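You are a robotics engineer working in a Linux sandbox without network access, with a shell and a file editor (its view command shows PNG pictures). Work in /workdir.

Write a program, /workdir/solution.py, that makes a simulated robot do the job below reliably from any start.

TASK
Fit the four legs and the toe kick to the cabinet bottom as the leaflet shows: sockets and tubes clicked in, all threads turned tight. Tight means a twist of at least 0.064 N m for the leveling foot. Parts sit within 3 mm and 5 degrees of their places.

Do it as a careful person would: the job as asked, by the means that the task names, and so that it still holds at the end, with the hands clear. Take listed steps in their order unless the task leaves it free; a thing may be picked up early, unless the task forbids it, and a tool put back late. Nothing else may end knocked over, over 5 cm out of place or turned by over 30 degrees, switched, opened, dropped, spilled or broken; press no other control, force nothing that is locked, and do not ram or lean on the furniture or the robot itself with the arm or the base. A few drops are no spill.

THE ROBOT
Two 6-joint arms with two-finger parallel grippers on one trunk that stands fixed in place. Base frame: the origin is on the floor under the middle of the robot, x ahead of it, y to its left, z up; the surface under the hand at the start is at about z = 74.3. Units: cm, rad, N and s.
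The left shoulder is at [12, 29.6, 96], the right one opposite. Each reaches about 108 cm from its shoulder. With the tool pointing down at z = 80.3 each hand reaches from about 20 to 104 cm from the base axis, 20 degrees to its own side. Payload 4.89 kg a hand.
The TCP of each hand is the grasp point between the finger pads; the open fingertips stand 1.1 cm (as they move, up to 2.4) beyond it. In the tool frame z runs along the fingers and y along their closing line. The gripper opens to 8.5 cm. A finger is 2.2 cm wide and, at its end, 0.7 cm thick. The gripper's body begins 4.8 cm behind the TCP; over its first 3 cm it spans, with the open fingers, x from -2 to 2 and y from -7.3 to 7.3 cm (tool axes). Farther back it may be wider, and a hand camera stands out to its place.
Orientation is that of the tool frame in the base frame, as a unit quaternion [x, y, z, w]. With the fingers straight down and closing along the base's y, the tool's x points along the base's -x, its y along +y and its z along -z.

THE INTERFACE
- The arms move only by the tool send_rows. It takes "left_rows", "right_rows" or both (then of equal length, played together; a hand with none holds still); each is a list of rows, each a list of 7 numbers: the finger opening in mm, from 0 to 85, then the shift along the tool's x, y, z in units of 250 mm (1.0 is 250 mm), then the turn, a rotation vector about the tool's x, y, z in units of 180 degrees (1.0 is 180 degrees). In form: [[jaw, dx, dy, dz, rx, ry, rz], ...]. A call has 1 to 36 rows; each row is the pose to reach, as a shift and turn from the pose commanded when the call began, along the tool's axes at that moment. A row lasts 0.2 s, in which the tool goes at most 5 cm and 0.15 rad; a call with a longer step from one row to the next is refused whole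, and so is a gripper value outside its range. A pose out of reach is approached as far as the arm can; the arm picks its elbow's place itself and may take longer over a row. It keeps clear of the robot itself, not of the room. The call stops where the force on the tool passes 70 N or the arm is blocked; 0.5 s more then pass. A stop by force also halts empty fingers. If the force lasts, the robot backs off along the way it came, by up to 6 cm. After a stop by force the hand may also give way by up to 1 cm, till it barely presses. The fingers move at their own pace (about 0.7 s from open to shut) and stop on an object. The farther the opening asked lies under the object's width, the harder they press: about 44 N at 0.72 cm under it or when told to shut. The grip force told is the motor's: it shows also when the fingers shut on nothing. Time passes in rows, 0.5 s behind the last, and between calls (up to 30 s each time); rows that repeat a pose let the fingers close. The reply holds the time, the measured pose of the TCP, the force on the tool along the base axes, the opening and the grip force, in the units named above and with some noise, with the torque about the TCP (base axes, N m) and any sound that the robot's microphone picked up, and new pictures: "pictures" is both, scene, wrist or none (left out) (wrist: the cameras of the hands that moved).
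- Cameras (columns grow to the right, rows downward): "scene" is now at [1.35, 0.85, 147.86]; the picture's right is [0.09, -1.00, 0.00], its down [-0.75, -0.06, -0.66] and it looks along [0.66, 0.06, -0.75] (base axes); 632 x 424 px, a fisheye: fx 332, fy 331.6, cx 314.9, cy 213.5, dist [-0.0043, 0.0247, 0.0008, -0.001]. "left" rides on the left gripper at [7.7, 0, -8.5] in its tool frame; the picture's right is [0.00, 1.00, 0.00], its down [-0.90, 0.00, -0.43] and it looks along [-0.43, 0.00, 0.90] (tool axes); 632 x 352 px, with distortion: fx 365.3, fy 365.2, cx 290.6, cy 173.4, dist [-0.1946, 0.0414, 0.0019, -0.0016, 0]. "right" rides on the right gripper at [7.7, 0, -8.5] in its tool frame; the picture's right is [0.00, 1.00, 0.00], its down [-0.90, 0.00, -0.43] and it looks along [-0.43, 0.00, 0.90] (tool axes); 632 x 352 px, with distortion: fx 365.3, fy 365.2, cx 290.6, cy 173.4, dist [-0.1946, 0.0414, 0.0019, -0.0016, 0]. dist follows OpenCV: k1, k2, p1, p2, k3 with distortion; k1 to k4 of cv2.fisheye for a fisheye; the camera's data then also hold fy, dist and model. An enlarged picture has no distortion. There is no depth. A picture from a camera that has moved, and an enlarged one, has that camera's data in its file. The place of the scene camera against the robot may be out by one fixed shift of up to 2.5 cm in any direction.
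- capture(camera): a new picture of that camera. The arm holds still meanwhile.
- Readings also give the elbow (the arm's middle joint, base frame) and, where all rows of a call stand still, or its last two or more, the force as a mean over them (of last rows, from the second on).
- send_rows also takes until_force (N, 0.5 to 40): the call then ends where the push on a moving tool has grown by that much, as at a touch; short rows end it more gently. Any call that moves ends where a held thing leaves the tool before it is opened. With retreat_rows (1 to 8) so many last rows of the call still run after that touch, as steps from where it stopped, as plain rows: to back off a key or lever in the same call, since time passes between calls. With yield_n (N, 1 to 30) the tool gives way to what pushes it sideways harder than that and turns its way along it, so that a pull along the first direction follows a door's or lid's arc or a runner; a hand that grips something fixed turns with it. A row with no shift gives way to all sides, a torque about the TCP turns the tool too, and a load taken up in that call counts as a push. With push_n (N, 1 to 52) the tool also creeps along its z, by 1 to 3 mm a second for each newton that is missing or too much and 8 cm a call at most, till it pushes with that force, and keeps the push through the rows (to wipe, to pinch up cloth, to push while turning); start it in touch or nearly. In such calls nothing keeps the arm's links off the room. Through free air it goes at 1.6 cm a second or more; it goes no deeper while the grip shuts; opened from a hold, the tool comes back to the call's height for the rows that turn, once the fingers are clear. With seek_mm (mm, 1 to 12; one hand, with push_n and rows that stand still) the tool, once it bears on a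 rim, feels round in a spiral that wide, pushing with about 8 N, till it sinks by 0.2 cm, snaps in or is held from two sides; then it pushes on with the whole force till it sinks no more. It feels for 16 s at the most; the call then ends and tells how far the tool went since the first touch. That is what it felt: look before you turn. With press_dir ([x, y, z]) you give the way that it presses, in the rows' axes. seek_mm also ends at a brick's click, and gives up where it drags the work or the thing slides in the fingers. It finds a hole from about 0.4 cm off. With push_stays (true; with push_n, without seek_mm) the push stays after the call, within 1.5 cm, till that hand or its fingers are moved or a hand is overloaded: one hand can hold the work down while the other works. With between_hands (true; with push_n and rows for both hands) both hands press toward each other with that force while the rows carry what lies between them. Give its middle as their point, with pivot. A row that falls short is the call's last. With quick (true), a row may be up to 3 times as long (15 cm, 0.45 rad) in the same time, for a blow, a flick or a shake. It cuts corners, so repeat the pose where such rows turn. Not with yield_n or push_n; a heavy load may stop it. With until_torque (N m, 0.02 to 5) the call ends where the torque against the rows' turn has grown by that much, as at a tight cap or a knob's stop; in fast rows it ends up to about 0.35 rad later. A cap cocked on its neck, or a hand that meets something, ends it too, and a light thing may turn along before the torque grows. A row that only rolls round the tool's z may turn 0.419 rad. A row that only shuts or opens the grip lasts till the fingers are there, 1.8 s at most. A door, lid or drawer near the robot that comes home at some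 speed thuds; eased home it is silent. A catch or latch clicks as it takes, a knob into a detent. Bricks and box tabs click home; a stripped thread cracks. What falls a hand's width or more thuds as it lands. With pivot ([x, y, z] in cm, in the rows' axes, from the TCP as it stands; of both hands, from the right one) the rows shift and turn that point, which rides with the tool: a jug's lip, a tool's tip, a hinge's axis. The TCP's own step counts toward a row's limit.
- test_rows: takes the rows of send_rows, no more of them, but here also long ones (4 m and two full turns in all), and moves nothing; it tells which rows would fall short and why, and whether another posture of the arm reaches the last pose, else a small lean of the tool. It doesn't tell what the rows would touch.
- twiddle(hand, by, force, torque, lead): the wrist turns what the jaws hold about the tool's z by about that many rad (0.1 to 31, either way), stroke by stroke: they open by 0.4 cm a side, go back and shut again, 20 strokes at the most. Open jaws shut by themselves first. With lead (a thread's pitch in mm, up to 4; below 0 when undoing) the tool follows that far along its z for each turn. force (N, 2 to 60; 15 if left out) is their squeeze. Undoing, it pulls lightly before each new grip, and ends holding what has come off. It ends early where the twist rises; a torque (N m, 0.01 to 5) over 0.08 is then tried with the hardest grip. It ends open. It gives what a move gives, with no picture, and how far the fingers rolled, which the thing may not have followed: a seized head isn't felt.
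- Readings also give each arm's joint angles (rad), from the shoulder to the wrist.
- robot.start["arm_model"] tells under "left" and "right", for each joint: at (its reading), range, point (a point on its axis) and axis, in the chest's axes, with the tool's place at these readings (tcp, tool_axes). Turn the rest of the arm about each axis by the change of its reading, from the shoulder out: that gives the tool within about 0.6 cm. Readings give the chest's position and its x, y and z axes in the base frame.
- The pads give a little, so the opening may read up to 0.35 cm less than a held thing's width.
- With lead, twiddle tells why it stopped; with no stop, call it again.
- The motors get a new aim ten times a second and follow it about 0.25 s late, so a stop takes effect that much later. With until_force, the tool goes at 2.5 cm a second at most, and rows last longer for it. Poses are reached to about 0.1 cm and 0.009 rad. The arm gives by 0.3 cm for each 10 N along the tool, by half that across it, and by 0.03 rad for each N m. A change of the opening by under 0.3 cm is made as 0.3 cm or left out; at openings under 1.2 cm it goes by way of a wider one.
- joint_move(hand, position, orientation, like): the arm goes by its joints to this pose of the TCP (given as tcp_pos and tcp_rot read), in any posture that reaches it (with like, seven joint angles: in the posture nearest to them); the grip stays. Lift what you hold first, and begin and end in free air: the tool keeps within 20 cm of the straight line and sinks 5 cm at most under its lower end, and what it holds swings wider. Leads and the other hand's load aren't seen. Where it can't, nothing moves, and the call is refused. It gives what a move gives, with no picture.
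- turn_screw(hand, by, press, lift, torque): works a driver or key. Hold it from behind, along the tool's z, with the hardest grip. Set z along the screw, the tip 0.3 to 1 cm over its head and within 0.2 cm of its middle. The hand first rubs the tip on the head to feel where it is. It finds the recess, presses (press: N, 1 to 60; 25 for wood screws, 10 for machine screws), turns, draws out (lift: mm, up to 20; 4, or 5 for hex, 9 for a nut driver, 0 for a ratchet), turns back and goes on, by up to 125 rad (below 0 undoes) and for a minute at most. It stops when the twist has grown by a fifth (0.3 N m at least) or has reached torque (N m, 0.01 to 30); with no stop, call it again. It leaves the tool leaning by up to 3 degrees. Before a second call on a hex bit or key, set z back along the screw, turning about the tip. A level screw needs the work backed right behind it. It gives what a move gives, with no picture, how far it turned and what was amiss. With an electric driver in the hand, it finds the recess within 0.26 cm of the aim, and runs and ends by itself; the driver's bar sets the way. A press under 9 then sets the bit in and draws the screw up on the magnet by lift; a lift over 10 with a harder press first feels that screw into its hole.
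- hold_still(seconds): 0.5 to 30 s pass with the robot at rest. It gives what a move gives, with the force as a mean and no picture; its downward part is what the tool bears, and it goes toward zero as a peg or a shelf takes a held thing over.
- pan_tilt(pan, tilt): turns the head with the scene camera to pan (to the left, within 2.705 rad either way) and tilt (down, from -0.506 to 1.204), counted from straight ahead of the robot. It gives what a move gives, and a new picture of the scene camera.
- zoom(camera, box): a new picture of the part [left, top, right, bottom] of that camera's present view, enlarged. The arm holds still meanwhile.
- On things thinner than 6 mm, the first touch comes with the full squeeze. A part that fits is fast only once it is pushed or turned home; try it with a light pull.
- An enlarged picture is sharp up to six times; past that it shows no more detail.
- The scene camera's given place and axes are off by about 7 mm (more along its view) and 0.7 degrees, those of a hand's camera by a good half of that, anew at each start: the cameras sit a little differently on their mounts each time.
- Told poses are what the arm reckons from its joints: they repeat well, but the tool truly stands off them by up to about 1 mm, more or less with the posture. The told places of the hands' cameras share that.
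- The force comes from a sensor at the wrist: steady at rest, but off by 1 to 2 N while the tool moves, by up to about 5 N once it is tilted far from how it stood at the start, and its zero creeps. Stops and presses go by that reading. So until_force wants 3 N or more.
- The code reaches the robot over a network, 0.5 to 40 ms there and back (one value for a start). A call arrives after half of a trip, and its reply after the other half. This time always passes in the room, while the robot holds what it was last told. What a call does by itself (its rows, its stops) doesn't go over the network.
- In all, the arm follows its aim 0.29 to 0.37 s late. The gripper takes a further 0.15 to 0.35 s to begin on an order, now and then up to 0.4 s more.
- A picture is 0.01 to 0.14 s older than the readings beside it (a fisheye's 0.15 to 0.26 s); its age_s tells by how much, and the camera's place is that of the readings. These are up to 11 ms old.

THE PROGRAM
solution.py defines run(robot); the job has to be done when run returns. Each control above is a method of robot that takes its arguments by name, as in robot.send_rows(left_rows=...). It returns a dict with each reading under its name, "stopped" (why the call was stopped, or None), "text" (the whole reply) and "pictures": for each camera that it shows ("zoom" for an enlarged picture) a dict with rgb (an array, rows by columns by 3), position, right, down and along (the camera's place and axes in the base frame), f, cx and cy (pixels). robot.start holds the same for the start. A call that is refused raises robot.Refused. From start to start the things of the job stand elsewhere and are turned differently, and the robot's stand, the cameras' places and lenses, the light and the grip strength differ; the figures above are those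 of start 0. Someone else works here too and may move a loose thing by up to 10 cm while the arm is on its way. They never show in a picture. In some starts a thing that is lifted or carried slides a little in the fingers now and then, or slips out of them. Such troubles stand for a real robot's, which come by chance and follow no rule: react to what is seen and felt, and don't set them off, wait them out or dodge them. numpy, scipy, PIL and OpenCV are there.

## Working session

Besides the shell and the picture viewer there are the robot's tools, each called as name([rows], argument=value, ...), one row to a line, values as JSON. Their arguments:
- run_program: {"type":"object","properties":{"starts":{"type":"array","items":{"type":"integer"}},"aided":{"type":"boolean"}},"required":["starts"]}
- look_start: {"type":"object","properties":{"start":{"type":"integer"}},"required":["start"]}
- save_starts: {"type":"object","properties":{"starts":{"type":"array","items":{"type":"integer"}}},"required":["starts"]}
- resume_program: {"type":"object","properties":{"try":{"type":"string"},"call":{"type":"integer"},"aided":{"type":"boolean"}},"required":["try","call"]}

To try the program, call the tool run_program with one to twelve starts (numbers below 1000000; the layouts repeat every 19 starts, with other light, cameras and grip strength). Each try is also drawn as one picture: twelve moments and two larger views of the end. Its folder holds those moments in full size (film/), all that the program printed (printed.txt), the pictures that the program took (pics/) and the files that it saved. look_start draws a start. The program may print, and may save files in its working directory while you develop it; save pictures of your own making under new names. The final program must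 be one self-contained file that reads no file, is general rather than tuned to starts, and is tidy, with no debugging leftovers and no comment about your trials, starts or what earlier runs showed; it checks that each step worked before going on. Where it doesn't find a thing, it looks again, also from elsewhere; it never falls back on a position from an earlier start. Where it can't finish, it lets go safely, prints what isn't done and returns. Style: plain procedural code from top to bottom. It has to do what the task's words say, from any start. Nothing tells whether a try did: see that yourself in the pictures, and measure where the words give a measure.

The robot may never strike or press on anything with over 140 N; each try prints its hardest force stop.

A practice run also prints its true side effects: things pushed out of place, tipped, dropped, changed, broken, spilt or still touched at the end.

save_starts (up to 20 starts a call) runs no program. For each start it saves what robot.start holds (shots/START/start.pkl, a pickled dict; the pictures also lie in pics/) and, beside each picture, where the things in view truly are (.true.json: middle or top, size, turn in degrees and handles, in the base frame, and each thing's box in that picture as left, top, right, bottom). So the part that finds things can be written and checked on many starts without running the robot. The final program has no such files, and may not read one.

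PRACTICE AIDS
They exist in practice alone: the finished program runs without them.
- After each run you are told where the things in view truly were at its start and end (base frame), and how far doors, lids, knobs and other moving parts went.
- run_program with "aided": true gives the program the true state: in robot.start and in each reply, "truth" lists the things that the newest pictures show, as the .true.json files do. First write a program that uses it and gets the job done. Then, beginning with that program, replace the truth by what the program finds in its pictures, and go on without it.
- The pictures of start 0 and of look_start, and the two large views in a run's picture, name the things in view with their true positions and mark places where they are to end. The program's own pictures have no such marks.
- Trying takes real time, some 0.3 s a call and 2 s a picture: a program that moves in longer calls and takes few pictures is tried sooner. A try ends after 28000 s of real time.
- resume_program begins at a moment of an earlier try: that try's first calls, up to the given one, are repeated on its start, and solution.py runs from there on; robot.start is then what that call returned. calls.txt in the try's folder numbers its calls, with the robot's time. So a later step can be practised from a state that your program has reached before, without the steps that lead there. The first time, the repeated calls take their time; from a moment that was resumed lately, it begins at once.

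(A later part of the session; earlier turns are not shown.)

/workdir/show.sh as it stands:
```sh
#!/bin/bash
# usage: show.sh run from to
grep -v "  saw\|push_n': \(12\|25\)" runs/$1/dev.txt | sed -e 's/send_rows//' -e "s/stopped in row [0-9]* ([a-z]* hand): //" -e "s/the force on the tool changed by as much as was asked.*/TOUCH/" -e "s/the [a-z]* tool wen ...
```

```bash
cd /workdir && cat src/p3.py; grep -c NONE tmp/pl_c.txt; grep NONE tmp/pl_c.txt
```

```text
# ---------------------------------------------------------------- room and reach

ARM_BASE = {"left": np.array([6.0, 42, 96]), "right": np.array([6.0, -42, 96])}
LONGEST_STRETCH = 81.4
DOWN = np.diag([-1.0, 1, -1])
CAMERA_PLACE, CAMERA_AXIS = np.array([7.7, 0, -8.5]), unit(np.array([-0.43, 0, 0.9]))


def nearest_hand(point):
    return min(HANDS, key=lambda hand: length(point - ARM_BASE[hand]))


def tool_rotation(heading, tilt=0.0):
    """Fingers down, camera on the side away from the heading, then tipped toward the heading."""
    return turn(Z, heading) @ turn(Y, -np.asarray(tilt)) @ DOWN


def arm_posture(hand, tools):
    """Swing, pitch, lean and roll of the wrist, stretch of the arm, and points along the wrist."""
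    along, camera_side = tools[..., :3, 2], tools[..., :3, 0]
    wrist = tools[..., :3, 3] - 24.2 * along
    offset = wrist - ARM_BASE[hand]
    swing = np.arctan2(offset[..., 1], offset[..., 0]) + SIDE[hand] * np.arcsin(13.4 / length(offset[..., :2]).clip(14))
    outward = np.stack([np.cos(swing), np.sin(swing), 0 * swing], -1)
    across = np.cross(Z, outward)
    link = unit(np.cross(along, across))
    joint = wrist - 10 * link
    stretch = np.hypot(((joint - ARM_BASE[hand]) * outward).sum(-1), joint[..., 2] - ARM_BASE[hand][2])
    angles = np.stack([swing, np.arctan2(link[..., 2], (link * outward).sum(-1)), np.arcsin((along * across).sum(-1).clip(-1, 1)),
                       np.arctan2((np.cross(link, camera_side) * along).sum(-1), -(link * camera_side).sum(-1))], -1)
    points = [wrist, (wrist + joint) / 2] + [joint + SIDE[hand] * side * across for side in (0, 7, 13)]
    return angles, stretch, np.stack(points, -2)


def wrist_rotation(angles):
    swing, pitch, lean, roll = np.moveaxis(angles, -1, 0)
    return turn(Z, swing) @ turn(Y, -pitch) @ turn(X, lean) @ turn(Z, roll) @ DOWN


def strain(hand, tools, rise=0.0):
    """How awkward poses are for an arm that must also get so much higher; infinite out of reach."""
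    angles, stretch, points = arm_posture(hand, shifted(tools, rise * Z))
    _, pitch, lean, roll = np.moveaxis(angles, -1, 0)
    possible = (stretch < LONGEST_STRETCH) & (abs(roll) < 2.95) & (abs(lean) < 1.05) & (pitch > -0.9) & (pitch < 1.3)
    possible &= (points[..., 0].min(-1) > 14) & (length(points[..., :2]).min(-1) > 28)
    possible &= abs(points[..., 1] - state["room"][1, 3]).max(-1) < 78
    cost = 0.015 * (stretch - 74).clip(0) ** 2 + 0.04 * roll ** 2 + 0.3 * lean ** 2 + 0.8 * pitch.clip(max=0) ** 2
    return np.where(possible, cost, np.inf)


def within_reach(hand, tools):
    """The poses, drawn in toward the shoulder as far as it takes."""
    for _ in range(4):
        excess = (arm_posture(hand, tools)[1] - LONGEST_STRETCH + 0.05).clip(0)
        tools = shifted(tools, unit((ARM_BASE[hand] - tools[..., :3, 3]) * (X + Y)) * 1.1 * excess[..., None])
    return tools


def gripper_balls(width):
    """The gripper and its camera as balls in the tool frame: x, y, z and radius."""
    tip, half = fingertip(width), width / 2
    finger = [(x, half + 0.35, tip - back, 0.37) for x in (-0.8, 0, 0.8) for back in (0.33, 1.1)]
    finger += [(side * x, y, z, radius) for side in (-1, 1) for x, y, z, radius in (
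        (1.05, half + 0.65, tip - 0.05, 0), (0.5, half + 0.65, tip - 2, 0.65), (0.5, half + 0.7, tip - 3.1, 0.7),
        (0.4, half + 1, tip - 4.3, 1.1), (0.9, half / 2 + 1.3, tip - 6.5, 1.2))]
    finger += list(np.linspace((0, half + 2.3, tip - 5, 0.9), (0, min(5.7 + half / 4, 6.4), -6.3 - 0.6 * half, 1.1), 4))
    finger += [(0, 2, -6.8, 2), (0, 3.5, -8.6, 2), (-5.4, 1.1, -8.2, 0.3)]
    body = [(0, 0, z, 4.1) for z in (-11.5, -14.5, -18, -21)]
    body += [(0, 0, -6.8, 2), (8.3, 0, -9.7, 2.2), (5.2, 0, -11.3, 1.2), (-4.3, 0, -9.4, 1.5), (-4.3, 0, -11.2, 1.5)]
    return np.vstack([finger, np.multiply(finger, [1, -1, 1, 1]), body])


def footprint(points):
    """An upright prism round some points: middle, direction, half sides, corner radius and top."""
    hull = cv2.convexHull(points[:, :2].astype(np.float32))
    (x, y), (first, second), degrees = cv2.minAreaRect(hull)
    radius = min(first, second) / 2 if cv2.contourArea(hull) < 0.88 * first * second else 0
    angle = math.radians(degrees)
    return [x, y, math.cos(angle), math.sin(angle), first / 2 - radius, second / 2 - radius, radius, points[:, 2].max()]


def seat(kind, leg, height=None):
    """The pose of a part on a leg, fitted unless a height over the panel is given."""
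    return state["panel"] @ pose([*leg, SEATED[kind] if height is None else height])


def fitted_pieces(kinds=PARTS, without=None):
    """The pieces of the parts fitted so far, in the panel's frame."""
    return [apply(place, piece) for (kind, leg), place in state["fitted"].items()
            if kind in kinds and leg != without for piece in SHAPE[kind][:3 if kind == "clip" else 2]]


def obstacles(without_part=None, without_leg=None):
    solids = [apply(state["panel"], piece) for piece in SHAPE["panel"] + fitted_pieces(without=without_leg)]
    solids += state["walls"] + [state["room"][:3, 3] + piece for piece in ROOM]
    if state["holder"] is not None:
        solids.append(apply(state["holder"], VERTICES["holder"]))
    if state["stand"] is not None:
        solids.append(apply(state["stand"], block((-2.3, 2.3), (-5.1, 5.1), [1.5])))
    if state["board"] is not None:
        solids += [apply(state["board"], piece) for piece in SHAPE["board"] + BRACKETS]
    for part in state["loose"]:
        if part is not without_part:
            solids += [apply(part["pose"], piece) for piece in SHAPE[part["kind"]][:3]]
    return np.array([footprint(points) for points in solids])


def distance_to(prisms, points):
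    """Signed distance from each point to the nearest prism, up to 10 cm."""
    nearest = np.full(points.shape[:-1], 10.0)
    for x, y, cos, sin, half_x, half_y, radius, top in prisms:
        size = half_x + half_y + radius + 10
        near = (points[..., 2] < top + 10) & (abs(points[..., 1] - y) < size) & (abs(points[..., 0] - x) < size)
        dx, dy, above = (points[near] - [x, y, top]).T
        u, v = abs(dx * cos + dy * sin) - half_x, abs(dy * cos - dx * sin) - half_y
        beside = np.hypot(u.clip(0), v.clip(0)) + np.maximum(u, v).clip(max=0) - radius
        nearest[near] = np.minimum(nearest[near], np.hypot(beside.clip(0), above.clip(0)) + np.maximum(beside, above).clip(max=0))
    return nearest


def clearance(hand, tools, width, prisms, floor, load=np.zeros((0, 3))):
    """The gap between each pose of the hand, with its load, and what stands higher than the floor."""
    balls = np.vstack([gripper_balls(width), np.c_[load, np.zeros(len(load))]])
    centres = balls[:, :3] @ np.swapaxes(tools[..., :3, :3], -1, -2) + tools[..., None, :3, 3]
    centres = np.concatenate([centres, arm_posture(hand, tools)[2]], -2)
    radii = np.append(balls[:, 3], [6.5] * 5)
    gaps = (distance_to(prisms[prisms[:, 7] > floor + 0.35], centres) - radii).min(-1)
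    return np.where((centres[..., 2] - radii).min(-1) > floor + 0.05, gaps, -1)


def blocked(eyes, points, prisms):
    """The share of the points that each eye can't see."""
    rays = unit(eyes[..., None, :] - points)
    probes = points[:, None] + rays[..., None, :] * np.arange(1, 16, 0.7)[:, None]
    return (distance_to(prisms, probes) < 0).any(-1).mean(-1)


# ---------------------------------------------------------------- choosing grasps

def spans(headings, x=0.0, aside=0.0):
    """For each heading of the hand, that heading and the point of a part midway between the pads."""
    return [(heading, x - aside * math.sin(heading), aside * math.cos(heading)) for heading in headings]


# The ways to hold each part, the usual one first: the width across the pads, the spans, the hand's
# greatest tilt against the part's axis, and the grips. A grip tells at what height the fingers'
# middle line crosses the span's point and how far below it the fingertips may come.
ROUND = circle_angles(24)
HOLDS = {
    "socket": [(4.0, spans(ROUND), 1.2, [(3.2, 1.2)]), (5.4, spans(circle_angles(4)), PI, [(1.25, 0.85)])],
    "tube": [(3.4, spans(circle_angles(48)), PI, [(5.6, 1.35), (4.4, 1.35), (7.0, 1.35), (5.6, 0.5), (3.2, 0.5), (7.4, 0.5)])],
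    "clip": [(4.3, spans(ROUND[abs(np.sin(ROUND)) < 0.72]), PI, [(1.5, 1.15)]),
             (0.8, spans(ROUND[np.sin(ROUND) < 0.6], aside=1.75) + spans(ROUND[np.sin(ROUND) > -0.6], aside=-1.75), 0.46,
              [(1.5, 1.1), (1.6, 0.8)]),
             (5.9, spans((-PI / 2, PI / 2), -0.8), PI, [(1.5, 1.15)])],
    "foot": [(5.05, spans(ROUND), PI, [(2.75, 1.4), (3.0, 0.9)])],
}
# The directions of each part that may point up when it is laid down anew, the best one first.
LAYINGS = {"socket": [Z, leaning(110)], "tube": [X], "clip": [Z, Y, -Y], "foot": [Z, leaning(49), X]}
# The tilts of the hand against the part's axis with which it can be fitted: least, best and most.
FITTING_TILTS = {"socket": (-0.31, 0, 0.8), "tube": (0.55, 0.8, 1.1), "clip": (-0.31, 0, 0.65), "foot": (0, 0, 0.21)}


def squared_up(kind, frame):
    """The same pose, with a round part spun about its axis till its y axis is level."""
    if kind not in ROUND_PARTS or abs(frame[2, 2]) > 0.999:
        return frame
    across = unit(np.cross(frame[:3, 2], Z))
    return pose(frame[:3, 3], np.array([np.cross(across, frame[:3, 2]), across, frame[:3, 2]]).T)


def grasps(kind, frame, hold):
    """Tool poses in the part's frame that come from above, their costs and their tilts."""
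    width, places, greatest_tilt, grips = hold
    tilts = np.append(np.arange(-21, 21) * 0.15, [0.04, 0.07, 0.1, 0.125, 0.175, 0.2] if kind == "foot" else [])
    place, tilt, grip = (values.ravel() for values in np.meshgrid(np.arange(len(places)), tilts, np.arange(len(grips))))
    (heading, x, y), (crossing, drop) = np.array(places)[place].T, np.array(grips)[grip].T
    rotations = tool_rotation(heading, tilt)
    pointing = (frame[2, :3] @ rotations)[:, 1:]
    slant = np.arccos(-pointing[:, 1].clip(-1, 1))
    beyond = ((drop - 1.1 * np.sin(slant)) / np.cos(slant).clip(0.3)).clip(0.4, 1.3)
    tools = pose(np.c_[x, y, crossing] - rotations[:, :, 2] * (fingertip(width) - beyond)[:, None], rotations)
    usable = (abs(pointing[:, 0]) < 0.52) & (pointing[:, 1] < -0.42) & (abs(tilt) < greatest_tilt + 0.01)
    costs = 0.25 * grip + 8 * abs(pointing[:, 0]) + 0.5 * (1 + pointing[:, 1])
    return tools[usable], costs[usable], tilt[usable]


def pose_costs(hand, tools, width, prisms, floor, rise, load=np.zeros((0, 3))):
    """The cost of putting the hand at each pose from above."""
    costs = np.maximum(strain(hand, tools), strain(hand, tools, rise))
    reachable = np.isfinite(costs)
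    gaps = clearance(hand, tools[reachable], width, prisms, floor, load)
    costs[reachable] += np.where(gaps > 0.05, 0.5 / gaps.clip(0.05, 2), np.inf)
    return costs


def backed_off(tools, distance):
    """The poses moved upward in the plane of the pads."""
    closing = tools[..., :3, 1]
    return shifted(tools, distance * unit(Z - closing[..., 2:] * closing))


def pick_costs(hand, part, tools, width):
    """Costs of the grasps of a lying part, and for each how far to open the fingers."""
    prisms, floor, goals = obstacles(part), bottom_of(part["kind"], part["pose"]), part["pose"] @ tools
    openings = width + np.array([1.6, 0.7])
    shut = pose_costs(hand, goals, width, prisms, floor + 0.15, 2)
    costs = [np.max([shut] + [pose_costs(hand, backed_off(goals, back), opening, prisms, floor, 2) for back in (0, 2.5)], 0) + extra
             for opening, extra in zip(openings, (0, 0.8))]
    failures = sum(gap_between(goals, failed) < 4.5 for failed in state["failed grasps"])
    return np.min(costs, 0) + 4 * failures, openings[np.argmin(costs, 0)]


def seat_choices(kind, leg):
    count = {"socket": 4, "clip": 1}.get(kind, 36)
    return seat(kind, leg) @ pose(rotation=turn(Z, circle_angles(count)))


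def seat_costs(hand, kind, leg, tools, width, without_part=None):
    rise = MOUTH[kind] - SEATED[kind] + 0.6
    return pose_costs(hand, tools, width + 1.6, obstacles(without_part, leg), state["panel"][2, 3], rise)


def cheapest(costs, count):
    order = np.argsort(costs)[:count]
    return order[np.isfinite(costs[order])]


def direct_plan(part, leg):
    """The best grasp, by either hand, with which a part can go straight to its seat."""
    kind = part["kind"]
    width = HOLDS[kind][0][0]
    tools, costs, tilts = grasps(kind, part["pose"], HOLDS[kind][0])
    least, best, most = FITTING_TILTS[kind]
    fitting = (tilts >= least) & (tilts <= most)
    tools, costs = tools[fitting], (costs + (8 if kind == "foot" else 1.5) * abs(tilts - best))[fitting]
    plan = {"cost": np.inf}
    for hand in HANDS:
        totals, openings = pick_costs(hand, part, tools, width)
        good = cheapest(totals + costs, 40)
        if len(good):
            placing = seat_costs(hand, kind, leg, seat_choices(kind, leg)[:, None] @ tools[good], width, part)
            totals = totals[good] + costs[good] + placing.min(0)
            if totals.min() < plan["cost"]:
                choice = good[totals.argmin()]
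                plan = {"cost": totals.min(), "hand": hand, "grasp": tools[choice], "opening": openings[choice],
                        "width": width, "stage": None}
    return plan


def staging_places(kind, up):
    """Poses in which a part can be laid on the middle of the panel or on the table beside it."""
    spots = [apply(state["panel"], spot) for spot in ((-7, 0, 0), (2, 0, 0), (-8, 30, -PANEL_HEIGHT), (-8, -46, -PANEL_HEIGHT))]
    return np.array([resting(kind, turn(Z, heading) @ levelling(up), spot, spot[2]) for spot in spots for heading in circle_angles(12)])


def staging_costs(hand, kind, places, tools, width, without_part=None):
    """Costs of laying a part at each place with each grasp."""
    prisms, costs = obstacles(without_part), np.full((len(places), len(tools)), np.inf)
    for row, place in zip(costs, places):
        floor, from_above = bottom_of(kind, place), (place @ tools)[:, 2, 2] < -0.42
        if distance_to(prisms[prisms[:, 7] > floor + 0.35], apply(place, VERTICES[kind])).min() > 1.5:
            row[from_above] = pose_costs(hand, place @ tools[from_above], width + 1.6, prisms, floor, 3)
            row += 0.02 * length(place[:3, 3] - state["panel"][:3, 3])
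    return costs


def spins(kind):
    """The turns about its axis that leave a part the same."""
    return pose(rotation=turn(Z, circle_angles(72 if kind in ROUND_PARTS else 1)))


def staged_plan(part, leg, hold, up, taken_as=None):
    """The best way to lay a part down anew, with a certain direction of it pointing up.

    With taken_as, the part is gripped as if it lay in that pose.
    """
    kind, width = part["kind"], hold[0]
    taken_as = part["pose"] if taken_as is None else taken_as
    tools, costs, _ = grasps(kind, taken_as, hold)
    tools = inverse(part["pose"]) @ taken_as @ tools
    places, options = staging_places(kind, up), []
    for hand in HANDS:
        picking, openings = pick_costs(hand, part, tools, width)
        good = cheapest(picking + costs, 80)
        if len(good):
            spun = spins(kind)[:, None] @ tools[good]
            upright = spun[(3 * abs(spun[..., :3, 1] @ up) + spun[..., :3, 2] @ up).argmin(0), np.arange(len(good))]
            totals = staging_costs(hand, kind, places, upright, width, part) + (picking + costs)[good]
            options += [{"cost": row.min() + 3, "hand": hand, "grasp": tools[choice], "opening": openings[choice], "width": width,
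                         "stage": place} for place, row, choice in zip(places, totals, good[totals.argmin(1)])]
    plan = {"cost": np.inf}
    for option in sorted(options, key=lambda option: option["cost"]):
        if option["cost"] + 1.5 >= plan["cost"]:
            break
        option["cost"] += min(direct_plan({"kind": kind, "pose": option["stage"]}, leg)["cost"], 15)
        plan = min(plan, option, key=lambda option: option["cost"])
    return plan


def plan_for(part, leg):
    """How to get a part to a leg: directly if that is easy, or else by way of laying it down anew."""
    kind = part["kind"]
    part["pose"] = squared_up(kind, part["pose"])
    plan = direct_plan(part, leg)
    for rank, (up, hold) in enumerate(itertools.product(LAYINGS[kind], HOLDS[kind])):
        if plan["cost"] > 6 + 3 * rank:
            staged = staged_plan(part, leg, hold, up)
            plan = min(plan, dict(staged, cost=staged["cost"] + 3 * rank), key=lambda option: option["cost"])
    if "grasp" not in plan and kind == "foot":
        head = apply(part["pose"], 2.7 * Z)
        upright = resting(kind, np.eye(3), head, bottom_of(kind, part["pose"]))
        plan = staged_plan(part, leg, HOLDS[kind][0], part["pose"][2, :3], taken_as=upright)
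    return dict(plan, part=part)
0
```

```bash
cd /workdir && cat runs/021_start26/printed.txt | tail -30; grep -n "twiddle" runs/021_start26/dev.txt | cut -c1-330; ls runs/021_start26
```

```text
Trouble: the foot doesn't come tight
Trouble: a foot is on its leg but not home
Trouble: a foot is on its leg but not home
Trouble: a foot is on its leg but not home
Trouble: a foot is on its leg but not home
Trouble: a foot is on its leg but not home
Giving up, since a step failed six times. Not done: foot, foot, foot, foot, toe kick.
END calls 293 time 735.7 cpu 54 fitted 11
192:[249 t607]     twiddle r {'hand': 'right', 'by': 25, 'torque': 0.11, 'lead': 4} [90.87 -9.06 87.36] F [0.3, -0.8, -0.8] T [0.12, 0.04, 0.01] w 7.36 ['fingers rolled: 18.5', 'strokes: 7']
193:[250 t634]     twiddle r {'hand': 'right', 'by': 25, 'torque': 0.11, 'lead': 4} [90.48 -9.17 87.32] F [0.2, -0.6, -0.7] T [0.09, 0.02, 0.02] w 7.36 ['fingers rolled: 2.251', 'strokes: 3', 'stopped: the twist at the wrist rose to the torque asked for']
197:[259 t658]     twiddle r {'hand': 'right', 'by': -2, 'torque': 0.2, 'lead': -4} [90.2  -8.91 88.27] F [0.1, -0.5, -0.5] T [0.08, 0.01, 0.02] w 7.41 ['fingers rolled: -2.007', 'strokes: 2']
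198:[260 t676]     twiddle r {'hand': 'right', 'by': 25, 'torque': 0.11, 'lead': 4} [90.23 -9.17 88.21] F [0.4, -0.5, -0.4] T [0.09, 0.05, 0.0] w 7.43 ['fingers rolled: 1.902', 'strokes: 3', 'stopped: the twist at the wrist rose to the torque asked for']
202:[268 t700]     twiddle r {'hand': 'right', 'by': -2, 'torque': 0.2, 'lead': -4} [89.61 -8.76 88.1 ] F [0.2, -0.1, -0.6] T [0.03, 0.04, 0.02] w 7.43 ['fingers rolled: -2.007', 'strokes: 2']
203:[269 t718]     twiddle r {'hand': 'right', 'by': 25, 'torque': 0.11, 'lead': 4} [89.75 -9.34 88.13] F [0.3, -0.5, -0.9] T [0.1, 0.01, 0.01] w 7.43 ['fingers rolled: 1.815', 'strokes: 3', 'stopped: the twist at the wrist rose to the torque asked for']
calls.txt
dev.txt
film
film.png
o0035_parts.jpg
o0038_parts.jpg
o0044_held.jpg
o0044_panel.jpg
o0058_parts.jpg
o0063_held.jpg
o0063_panel.jpg
o0076_parts.jpg
o0082_held.jpg
o0082_panel.jpg
o0092_parts.jpg
o0097_held.jpg
o0097_panel.jpg
o0112_parts.jpg
o0118_held.jpg
o0118_panel.jpg
o0130_parts.jpg
o0135_held.jpg
o0135_panel.jpg
o0151_parts.jpg
o0157_held.jpg
o0157_panel.jpg
o0170_parts.jpg
o0175_held.jpg
o0184_parts.jpg
o0190_held.jpg
o0190_panel.jpg
o0206_parts.jpg
o0211_held.jpg
o0211_panel.jpg
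o0218_parts.jpg
o0226_held.jpg
o0226_panel.jpg
o0235_parts.jpg
o0240_held.jpg
o0240_panel.jpg
o0281_parts.jpg
o0284_parts.jpg
o0287_parts.jpg
o0290_parts.jpg
o0293_parts.jpg
pics
printed.txt
solution.py
states.pkl
```

```bash
cd /workdir && cat runs/021_start1/printed.txt | tail -30; tail -90 runs/021_start1/dev.txt | cut -c1-200; cat devwrap.py
```

```text
Trouble: the left arm was stopped: stopped in row 14 (left hand): the held thing left the tool; the commanded pose is now the measured one
Trouble: the socket slipped from the grip
Trouble: the fingers missed the socket
Trouble: the toe kick is not seen where it should be
Trouble: the toe kick is not seen where it should be
Trouble: the toe kick is not seen where it should be
Trouble: the toe kick is not seen where it should be
Trouble: the toe kick is not seen where it should be
Trouble: the board slipped from the grip
Giving up, since a step failed six times. Not done: toe kick.
END calls 500 time 1476.0 cpu 96 fitted 14
[362 t909]     send_rows l {'until_force': 7} [ 74.97 -11.65  77.4 ] F [0.3, -0.1, -1.1] T [0.02, 0.03, 0.0] w 6.63 []
[363 t911] picked [ 74.97 -11.65  77.43] w 5.04
[365 t915] held foot share 0.89 moved [-0.07  0.03  0.05] [ 0. -0.  1.] [78.24 16.19 94.22] err[ 0.04 -0.01  0.02] tilt0/1 yaw15.9/15.0
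[365 t915] panel share 0.70 moved [0.01 0.08 0.01] -0.0193 [71.56 11.01 75.17] err[ 0.06  0.01 -0.03] tilt0/0 yaw-1.0/-91.0
[369 t922]     send_rows l {'until_force': 7} [80.93 20.62 88.38] F [0.1, 0.3, -0.8] T [0.0, 0.03, -0.01] w 5.04 ["stopped in row 14 (left hand): the force on the tool changed by as much as was asked;
[369 t922] entered: off goal [-0.02 -0.03  1.41]
[370 t924]     send_rows l {'push_n': 4, 'press_dir': ''} [80.93 20.61 88.34] F [-0.7, 0.5, 5.2] T [-0.02, 0.12, 0.01] w 5.04 []
[370 t924] let go at [9.35 9.61 8.82]
[374 t998]     twiddle l {'hand': 'left', 'by': 25, 'torque': 0.11, 'lead': 4} [80.9  20.65 87.33] F [0.8, -0.2, -0.6] T [0.04, 0.12, 0.01] w 7.41 ['fingers rolled: 18.151', 'strokes: 7']
[375 t1025]     twiddle l {'hand': 'left', 'by': 25, 'torque': 0.11, 'lead': 4} [80.93 20.63 87.27] F [0.9, -0.2, -1.3] T [0.01, 0.15, 0.01] w 7.41 ['fingers rolled: 2.339', 'strokes: 3', 'stopped: th
[378 t1030]     send_rows l {'until_force': 4} [80.98 20.62 89.42] F [0.2, 0.1, 0.1] T [-0.03, 0.08, 0.0] w 2.61 ["stopped in row 10 (left hand): the force on the tool changed by as much as was asked;
[379 t1032] felt height 10.98
[379 t1032] ======== install foot (-5.2, -9.8) cpu 84
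[379 t1032] plan ('foot', (-5.2, -9.8)) right 0.8  [ 90.74 -16.46  75.66] None grasp tilt 0.00
[383 t1042]   saw right foot 1.10 s1.00 [ 90.72 -16.48  75.65] err[ 0.02 -0.18 -0.05] tilt0/0 yaw1.4/30.0
[383 t1042] plan ('foot', (-5.2, -9.8)) right 0.8  [ 90.72 -16.48  75.65] right grasp tilt 0.00
[385 t1048]     send_rows r {'until_force': 7} [ 90.74 -16.47  77.44] F [-0.2, 0.3, 0.2] T [-0.04, -0.07, 0.06] w 6.63 []
[386 t1050] picked [ 90.73 -16.48  77.51] w 5.04
[388 t1053] held foot share 0.98 moved [ 0.02 -0.09 -0.03] [0.  0.  0.8] [69.89 -2.43 93.95] err[ 0.09 -0.13 -0.15] tilt0/0 yaw15.5/44.0
[388 t1053] panel share 0.73 moved [ 0.11 -0.14 -0.  ] -0.0037 [71.67 10.87 75.17] err[ 0.17 -0.13 -0.03] tilt0/0 yaw-1.2/-91.0
[392 t1061]     send_rows r {'until_force': 7} [66.21  1.3  88.47] F [-0.7, 0.7, 0.9] T [-0.08, -0.06, 0.06] w 5.04 ["stopped in row 14 (right hand): the force on the tool changed by as much as was as
[392 t1061] entered: off goal [-0.    0.04  1.34]
[393 t1063]     send_rows r {'push_n': 4, 'press_dir': ''} [66.25  1.26 88.4 ] F [-3.2, -1.0, 1.7] T [-0.1, -0.05, 0.07] w 5.04 []
[393 t1063] let go at [-5.47 -9.7   8.72]
[397 t1138]     twiddle r {'hand': 'right', 'by': 25, 'torque': 0.11, 'lead': 4} [66.19  1.23 87.23] F [0.1, 0.4, 0.2] T [-0.06, 0.0, 0.07] w 7.41 ['fingers rolled: 18.5', 'strokes: 7']
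[398 t1165]     twiddle r {'hand': 'right', 'by': 25, 'torque': 0.11, 'lead': 4} [66.19  1.22 87.21] F [0.0, 0.4, -0.3] T [-0.03, -0.04, 0.06] w 7.41 ['fingers rolled: 2.339', 'strokes: 3', 'stopped: 
[401 t1171]     send_rows r {'until_force': 4} [66.29  1.2  89.39] F [-0.6, -0.1, 0.5] T [0.02, -0.12, 0.06] w 2.67 ["stopped in row 11 (right hand): the force on the tool changed by as much as was as
[402 t1172] felt height 10.96
[402 t1172] ======== install foot (-5.2, 9.8) cpu 85
[402 t1172] plan ('foot', (-5.2, 9.8)) right 1.2  [ 56.25 -25.7   75.61] None grasp tilt 0.00
[405 t1180]   saw right foot 1.08 s1.00 [ 56.32 -25.69  75.61] err[ 0.12 -0.09 -0.09] tilt49/50 yaw57.5/-8.0
[405 t1180] plan ('foot', (-5.2, 9.8)) right 1.2  [ 56.32 -25.69  75.61] right grasp tilt 0.00
[407 t1186]     send_rows r {'until_force': 7} [ 55.38 -27.11  77.05] F [-1.6, 1.1, -3.0] T [0.19, -0.29, -0.16] w 6.69 []
[408 t1188] picked [ 55.38 -27.12  77.07] w 5.01
[411 t1194] held foot share 0.96 moved [-0.03 -0.1   0.01] [ 0.1 -0.1 -3.6] [62.24 18.24 93.67] err[ 0.14 -0.06 -0.13] tilt0/1 yaw101.4/49.0
[411 t1194] panel share 0.64 moved [ 0.05 -0.01 -0.  ] -0.0002 [71.71 10.86 75.17] err[ 0.11 -0.14 -0.03] tilt0/0 yaw-1.2/-91.0
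[415 t1202]     send_rows r {'until_force': 7} [66.72 20.85 88.83] F [-0.9, 2.7, 3.1] T [-0.13, -0.31, 0.05] w 5.01 []
[415 t1202] entered: off goal [0.1  0.08 1.35]
[416 t1204]     send_rows r {'push_n': 4, 'press_dir': ''} [66.66 20.89 88.75] F [-2.4, 0.0, 4.6] T [-0.1, 0.05, 0.07] w 5.01 []
[416 t1204] let go at [-4.98  9.91  8.72]
[420 t1276]     twiddle r {'hand': 'right', 'by': 25, 'torque': 0.11, 'lead': 4} [66.69 20.96 87.21] F [-0.2, 0.7, 0.4] T [-0.13, -0.04, 0.06] w 7.35 ['fingers rolled: 18.5', 'strokes: 7']
[421 t1302]     twiddle r {'hand': 'right', 'by': 25, 'torque': 0.11, 'lead': 4} [66.72 20.91 87.17] F [-0.7, 0.6, -0.5] T [-0.1, -0.13, 0.05] w 7.35 ['fingers rolled: 2.251', 'strokes: 3', 'stopped: 
[424 t1308]     send_rows r {'until_force': 4} [66.71 20.84 89.43] F [-0.4, 0.7, 0.8] T [-0.1, -0.08, 0.08] w 2.61 ["stopped in row 10 (right hand): the force on the tool changed by as much as was ask
[425 t1309] felt height 10.97
[425 t1309] ======== board
[427 t1312] panel share 0.55 moved [-0.05  0.06 -0.01] -0.0112 [71.67 10.93 75.16] err[ 0.07 -0.17 -0.04] tilt0/0 yaw-1.9/-92.0
[427 t1312] clip angle 0.007 [65.35  1.32 79.81] err[ 0.05 -0.08 -0.09] tilt0/0 yaw-1.5/-91.0
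[429 t1315] panel share 0.55 moved [ 0.01  0.   -0.  ] 0.0012 [71.68 10.93 75.15] err[ 0.08 -0.17 -0.05] tilt0/0 yaw-1.8/-92.0
[429 t1315] clip angle -0.061 [65.99 20.96 79.8 ] err[ 0.29 -0.04 -0.1 ] tilt0/0 yaw-5.3/-95.0
[434 t1328]     send_rows r {'until_force': 7} [ 80.9  -21.58  83.22] F [-0.7, 0.8, 0.6] T [-0.1, -0.14, 0.06] w 3.96 []
[435 t1330] picked [ 80.91 -21.58  83.22] w 1.2
[439 t1338] PRINT Trouble: the toe kick is not seen where it should be
[440 t1342]     send_rows r {'until_force': 15} [60.   11.41 96.87] F [-0.1, 1.0, -3.0] T [-0.16, -0.05, 0.01] w 1.2 []
[445 t1348] survey [71.66 10.88 75.15] tilt0 
[445 t1348] ======== board
[447 t1355] panel share 0.52 moved [-0.02  0.18  0.01] 0.0013 [71.64 11.06 75.16] err[ 0.04 -0.04 -0.04] tilt0/0 yaw-1.7/-92.0
[447 t1355] clip angle 0.009 [65.35  1.43 79.81] err[ 0.05  0.03 -0.09] tilt0/0 yaw-1.1/-91.0
[449 t1357] panel share 0.57 moved [ 0.04 -0.03  0.  ] 0.0002 [71.68 11.03 75.17] err[ 0.08 -0.07 -0.03] tilt0/0 yaw-1.7/-92.0
[449 t1357] clip angle -0.050 [65.97 21.04 79.82] err[ 0.27  0.04 -0.08] tilt0/0 yaw-4.5/-95.0
[453 t1370] PRINT Trouble: the toe kick is not seen where it should be
[454 t1374]     send_rows r {'until_force': 15} [59.86 11.29 96.92] F [-1.0, 1.0, -2.7] T [-0.15, -0.18, 0.03] w 1.2 []
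[459 t1379] survey [71.67 10.91 75.16] tilt0 
[459 t1379] ======== board
[461 t1385] panel share 0.50 moved [-0.01  0.13  0.01] 0.0009 [71.66 11.04 75.17] err[ 0.06 -0.06 -0.03] tilt0/0 yaw-1.7/-92.0
[461 t1385] clip angle 0.011 [65.37  1.41 79.82] err[ 0.07  0.01 -0.08] tilt0/0 yaw-1.1/-91.0
[463 t1388] panel share 0.56 moved [ 0. -0.  0.] 0.0011 [71.66 11.04 75.17] err[ 0.06 -0.06 -0.03] tilt0/0 yaw-1.7/-92.0
[463 t1388] clip angle -0.054 [65.95 21.05 79.82] err[ 0.25  0.05 -0.08] tilt0/0 yaw-4.8/-95.0
[467 t1400] PRINT Trouble: the toe kick is not seen where it should be
[468 t1404]     send_rows r {'until_force': 15} [59.9  11.28 96.89] F [-0.5, 0.2, -2.8] T [-0.03, -0.12, 0.02] w 1.2 []
[473 t1410] survey [71.66 10.91 75.17] tilt0 
[473 t1410] ======== board
[475 t1416] panel share 0.50 moved [0.   0.13 0.01] 0.0017 [71.67 11.04 75.18] err[ 0.07 -0.06 -0.02] tilt0/0 yaw-1.7/-92.0
[475 t1416] clip angle 0.007 [65.38  1.41 79.83] err[ 0.08  0.01 -0.07] tilt0/0 yaw-1.3/-91.0
[477 t1419] panel share 0.58 moved [ 0.03 -0.01  0.  ] 0.0001 [71.7  11.03 75.18] err[ 0.1  -0.07 -0.02] tilt0/0 yaw-1.7/-92.0
[477 t1419] clip angle -0.052 [65.99 21.04 79.83] err[ 0.29  0.04 -0.07] tilt0/0 yaw-4.6/-95.0
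[481 t1431] PRINT Trouble: the toe kick is not seen where it should be
[482 t1435]     send_rows r {'until_force': 15} [60.08 11.31 96.93] F [-0.3, 0.3, -2.7] T [-0.05, -0.07, 0.03] w 1.2 []
[487 t1441] survey [71.66 10.91 75.18] tilt0 
[487 t1441] ======== board
[489 t1447] panel share 0.52 moved [-0.02  0.04  0.01] 0.0011 [71.64 10.95 75.18] err[ 0.04 -0.15 -0.02] tilt0/0 yaw-1.7/-92.0
[489 t1447] clip angle 0.006 [65.35  1.33 79.83] err[ 0.05 -0.07 -0.07] tilt0/0 yaw-1.4/-91.0
[491 t1450] panel share 0.57 moved [0.03 0.1  0.  ] 0.0016 [71.67 11.06 75.19] err[ 0.07 -0.04 -0.01] tilt0/0 yaw-1.6/-92.0
[491 t1450] clip angle -0.052 [65.95 21.06 79.84] err[ 0.25  0.06 -0.06] tilt0/0 yaw-4.6/-95.0
[495 t1462] PRINT Trouble: the toe kick is not seen where it should be
[496 t1466]     send_rows r {'until_force': 15} [59.92 11.34 96.88] F [-0.4, 0.2, -2.7] T [-0.03, -0.08, 0.02] w 1.2 []
[497 t1468]     send_rows r {} [ 51.86 -12.72 106.5 ] F [0.4, 1.3, -0.8] T [-0.18, 0.02, 0.05] w 0.0 ['heard: thud, thud', 'stopped in row 10 (right hand): the held thing left the tool']
[498 t1470] PRINT Trouble: the board slipped from the grip
[498 t1470] PRINT Giving up, since a step failed six times. Not done: toe kick.
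[499 t1473]     send_rows r {'until_force': 15} [ 51.83 -12.72 110.49] F [-0.5, 0.7, -0.3] T [-0.09, -0.1, 0.03] w 0.0 []
[500 t1476] PRINT END calls 500 time 1476.0 cpu 96 fitted 14


# ================================================================ development aids
import pickle, time, base64, traceback, zlib
np.set_printoptions(precision=2, suppress=True, linewidth=200)
DEV = {"calls": 0, "truth": [], "pics": 0, "log": open("dev.txt", "w"), "t0": time.process_time()}
NAMES = {'leg socket': 'socket', 'leg tube': 'tube', 'toe kick clip': 'clip', 'leveling foot': 'foot', 'toe kick board': 'board', 'cabinet bottom panel': 'panel'}

def log(*a):
    print("[%d t%.0f]" % (DEV["calls"], state["reading"]["time_s"]), *a, file=DEV["log"], flush=True)

def print(*a, _print=print, **k):
    _print(*a, **k)
    if "file" not in k: log("PRINT", *a)

def snapshot_state():
    keep = {k: v for k, v in state.items() if k not in ("robot",)}
    keep["reading"] = {k: v for k, v in state["reading"].items() if k != "pictures"}
    keep["truth"] = DEV["truth"]
    keep["head"] = dict(state["head"], rgb=np.zeros(state["head"]["rgb"].shape, np.uint8))
    return keep

def save_state(tag):
    with open("states.pkl", "ab") as f:
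        pickle.dump((DEV["calls"], tag, zlib.compress(pickle.dumps(snapshot_state()))), f)

def wrap(name, before=None, after=None):
    inner = globals()[name]
    def outer(*a, **k):
        if before: before(*a, **k)
        r = inner(*a, **k)
        if after: after(r, *a, **k)
        return r
    globals()[name] = outer

def after_command(r, name, **k):
    DEV["calls"] += 1
    if r.get("truth"): DEV["truth"] = r["truth"]
    extra = [l[:170] for l in r["text"].split("\n") if l and not l.startswith(("left", "right", "chest", "head pan", "time_s", "stops so far", "hardest press"))]
    opts = {x: (v if x != "press_dir" else "") for x, v in k.items() if not x.endswith("_rows")}
    hand = k.get("hand") or ("left" if "left_rows" in k else "right")
    if name in ("send_rows", "twiddle") and (opts or extra or DEV.get("all")):
        log("   ", name, hand[0], opts, np.array(r[hand + "_tcp_pos"]), "F", r[hand + "_ft_force"], "T", r[hand + "_torque"], "w", r[hand + "_width"], [e.replace("; the commanded pose is now the measured one", "") for e in extra])
wrap("command", after=after_command)

def truth_error(kind, F):
    v = VERTICES[kind]; c = apply(F, (v.min(0) + v.max(0)) / 2 if kind != "panel" else [0, 0, -0.9])
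    T = [t for t in DEV["truth"] if NAMES.get(t["name"]) == kind]
    tilt = math.degrees(math.acos(np.clip(F[2, 2], -1, 1)))
    if not T: return "%s tilt%.0f" % (c, tilt)
    t = min(T, key=lambda t: length(c - t["centre"]))
    return "%s err%s tilt%.0f/%s yaw%.1f/%s" % (c, c - t["centre"], tilt, t["tilt"], math.degrees(yaw_of(F)), t["yaw"])

def overlay(picture, items, tag):
    im = (255 * (picture["rgb"][:, :, ::-1].clip(0, 255) / 255.) ** 0.7).astype(np.uint8).copy()
    for outlines, F, text in items:
        for pieces, _, facing in outlines:
            if facing is not None and unit(picture["pose"][:3, 3] - F[:3, 3]) @ F[:3, :3] @ facing < 0.25: continue
            for u in outline_samples(picture, pieces, F)[1]:
                cv2.circle(im, tuple(np.round(u * 8).astype(int)), 4, (0, 255, 0), -1, cv2.LINE_AA, 3)
        if text:
            u = project(picture, F[:3, 3]); cv2.putText(im, text, (int(u[0]) - 20, int(u[1])), 0, 0.45, (0, 255, 255), 1)
    cv2.imwrite("o%04d_%s.jpg" % (DEV["calls"], tag), im)

def after_find(found, picture):
    overlay(picture, [(OUTLINES[p["kind"]], p["pose"], "%.2f" % p["score"]) for p in found], "parts")
    for p in found:
        if picture["camera"] == "scene" or p["sight"] > 0.8: log("  saw", picture["camera"], p["kind"], "%.2f s%.2f" % (p["score"], p["sight"]), truth_error(p["kind"], p["pose"]))
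wrap("find_parts", after=after_find)
wrap("note_parts", before=lambda p: save_state("note"))
wrap("choose", after=lambda plan, *a: log("plan", a, plan.get("hand"), "%.1f" % plan["cost"], "STAGE" if plan.get("stage") is not None else "", middle_of(a[0], plan["part"]["pose"]), plan["part"]["seen by"], "grasp tilt %.2f" % math.acos(np.clip(-plan["grasp"][2, 2], -1, 1)) if "grasp" in plan else ""))
wrap("pick", after=lambda r, hand, *a: log("picked", tool(hand)[:3, 3], "w", reading(hand, "width")))

def before_held(picture):
    save_state("held"); DEV["prior"] = state["held"]["pose"]
def after_held(r, picture):
    h = state["held"]; F = tool(h["hand"]) @ h["pose"]; d = inverse(DEV["prior"]) @ h["pose"]
    log("held", h["kind"], "share %.2f" % share_on_edges(OUTLINES[h["kind"]], F, picture), "moved", d[:3, 3], (rotation_vector(d[:3, :3]) * 57.3).round(1), truth_error(h["kind"], F))
    DEV["held"] = (picture, OUTLINES[h["kind"]], F)
    overlay(picture, [(OUTLINES[h["kind"]], F, "")], "held")
wrap("measure_held", before_held, after_held)

def after_panel(r, picture, leg):
    log("panel share %.2f" % share_on_edges(assembly_outlines(), state["panel"], picture), "moved", state["panel"][:3, 3] - DEV["P"][:3, 3], "%.4f" % (yaw_of(state["panel"]) - yaw_of(DEV["P"])), truth_error("panel", state["panel"]))
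    overlay(picture, [(assembly_outlines(), state["panel"], "")], "panel")
wrap("measure_panel", lambda p, leg: DEV.update(P=state["panel"]), after_panel)
wrap("calibrate", after=lambda r, *a: log("calibrated", r[0][:3, 3], rotation_vector(r[0][:3, :3]) * 100, truth_error("panel", r[1])))
wrap("prepare", after=lambda r: log("prepared: table %.2f" % state["table"], "holder", state["holder"] is not None, "board", state["board"] is not None, "walls", [(w[[0, 4]].mean(0)[:2].round().tolist(), round(w[:, 2].max())) for w in state["walls"]]))
wrap("install", before=lambda kind, leg, *a: (save_state("install"), log("======== install", kind, leg, "cpu %.0f" % (time.process_time() - DEV["t0"]))))
wrap("enter", after=lambda goal, hand, *a: log("entered: off goal", tool(hand)[:3, 3] - goal[:3, 3]))
wrap("let_go", before=lambda hand, **k: log("let go at", (tool(hand) @ state["held"]["pose"])[:3, 3] - state["panel"][:3, 3]))

wrap("felt_height", after=lambda r, *a: log("felt height %.2f" % r))
wrap("measure_clip", after=lambda r, *a: log("clip angle %.3f" % r, truth_error("clip", seat("clip", a[1]) @ pose(rotation=turn(Z, r)))))
def after_seen(r, picture, place):
    d = inverse(place) @ r; log("board seen", d[:3, 3], "%.3f gap %.2f" % (rotation_vector(d[:3, :3])[0], board_gap(r, place)), truth_error("board", r))
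wrap("seen_board", after=after_seen)
wrap("fit_board", before=lambda: (save_state("install"), log("======== board")))
wrap("survey", after=lambda r: log("survey", truth_error("panel", state["panel"]), "".join(sorted(p["kind"][0] for p in state["loose"]))))

RESUME = None
_run = run
def run(robot):
    try:
        if RESUME:
            global prepare, install
            real_install = install
            def prepare():
                state.update(pickle.loads(zlib.decompress(base64.b64decode(RESUME))), reading=robot.start)
            def install(kind, leg, *a):
                if (kind, leg) not in state["fitted"]: real_install(kind, leg, *a)
        _run(robot)
    except BaseException:
        print(traceback.format_exc()[-900:])
    print("END calls", DEV["calls"], "time", state["reading"]["time_s"], "cpu %.0f" % (time.process_time() - DEV["t0"]), "fitted", len(state["fitted"]))
```

```bash
cd /workdir && ./show.sh 021_start26 236 272; ls runs/021_start1/pics | sed -n '1,400p' | awk '$0 ~ /^4[3-5]/' 
```

```text
[237 t514] r {'until_force': 7} [ 63.82 -20.51 77.5 ] F [0.5, -0.9, 0.1] T [0.13, 0.07, 0.01] w 6.65 []
[238 t515] picked [ 63.82 -20.51 77.53] w 5.04
[240 t519] held foot share 0.80 moved [ 0.04 0.07 -0.04] [-0. 0. 0.3] [ 88.08 -13.6 93.71] err[-0.02 0.1 -0.09] tilt6/6 yaw0.5/-29.0
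[240 t519] panel share 0.91 moved [-0.01 0.02 -0. ] -0.0014 [81.53 1.03 75.2 ] err[ 0.03 0.03 -0. ] tilt0/0 yaw0.0/-90.0
[244 t526] r {'until_force': 7} [90.68 -8.84 88.46] F [0.1, -3.5, 3.9] T [0.02, 0.08, 0.02] w 5.04 []
[244 t526] entered: off goal [-0.02 0. 1.33]
[245 t528] r {'push_n': 4} [90.64 -8.83 88.39] F [5.1, -1.3, 2.4] T [0.07, 0.14, 0.03] w 5.04 []
[245 t528] let go at [ 9.21 -9.86 8.71]
[249 t607] twiddle r {'hand': 'right', 'by': 25, 'torque': 0.11, 'lead': 4} [90.87 -9.06 87.36] F [0.3, -0.8, -0.8] T [0.12, 0.04, 0.01] w 7.36 ['fingers rolled: 18.5', 'strokes: 7']
[250 t634] twiddle r {'hand': 'right', 'by': 25, 'torque': 0.11, 'lead': 4} [90.48 -9.17 87.32] F [0.2, -0.6, -0.7] T [0.09, 0.02, 0.02] w 7.36 ['fingers rolled: 2.251', 'strokes: 3', 'stopped: the twist at the
[253 t638] r {'until_force': 4} [90.42 -8.93 90.77] F [0.4, -0.5, -0.6] T [0.09, 0.05, 0.02] w 2.6 []
[254 t640] r {'until_force': 4} [90.42 -8.95 90.41] F [0.1, -0.7, -0.4] T [0.11, 0.0, 0.02] w 2.6 []
[255 t640] felt height 11.95
[259 t658] twiddle r {'hand': 'right', 'by': -2, 'torque': 0.2, 'lead': -4} [90.2 -8.91 88.27] F [0.1, -0.5, -0.5] T [0.08, 0.01, 0.02] w 7.41 ['fingers rolled: -2.007', 'strokes: 2']
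[260 t676] twiddle r {'hand': 'right', 'by': 25, 'torque': 0.11, 'lead': 4} [90.23 -9.17 88.21] F [0.4, -0.5, -0.4] T [0.09, 0.05, 0.0] w 7.43 ['fingers rolled: 1.902', 'strokes: 3', 'stopped: the twist at the 
[263 t681] r {'until_force': 4} [90.23 -9.08 91.71] F [0.2, -0.6, -0.5] T [0.09, 0.01, 0.02] w 2.65 []
[264 t683] r {'until_force': 4} [90.26 -9.01 90.24] F [0.2, -0.4, -0.2] T [0.05, 0.01, 0.02] w 2.65 []
[265 t684] felt height 11.77
[268 t700] twiddle r {'hand': 'right', 'by': -2, 'torque': 0.2, 'lead': -4} [89.61 -8.76 88.1 ] F [0.2, -0.1, -0.6] T [0.03, 0.04, 0.02] w 7.43 ['fingers rolled: -2.007', 'strokes: 2']
[269 t718] twiddle r {'hand': 'right', 'by': 25, 'torque': 0.11, 'lead': 4} [89.75 -9.34 88.13] F [0.3, -0.5, -0.9] T [0.1, 0.01, 0.01] w 7.43 ['fingers rolled: 1.815', 'strokes: 3', 'stopped: the twist at the 
[272 t722] r {'until_force': 4} [90.09 -9.05 91.58] F [0.2, -0.5, -0.4] T [0.06, 0.03, 0.01] w 2.55 []
433_right.json
433_right.png
439_right.json
439_right.png
457_right.json
457_right.png
```

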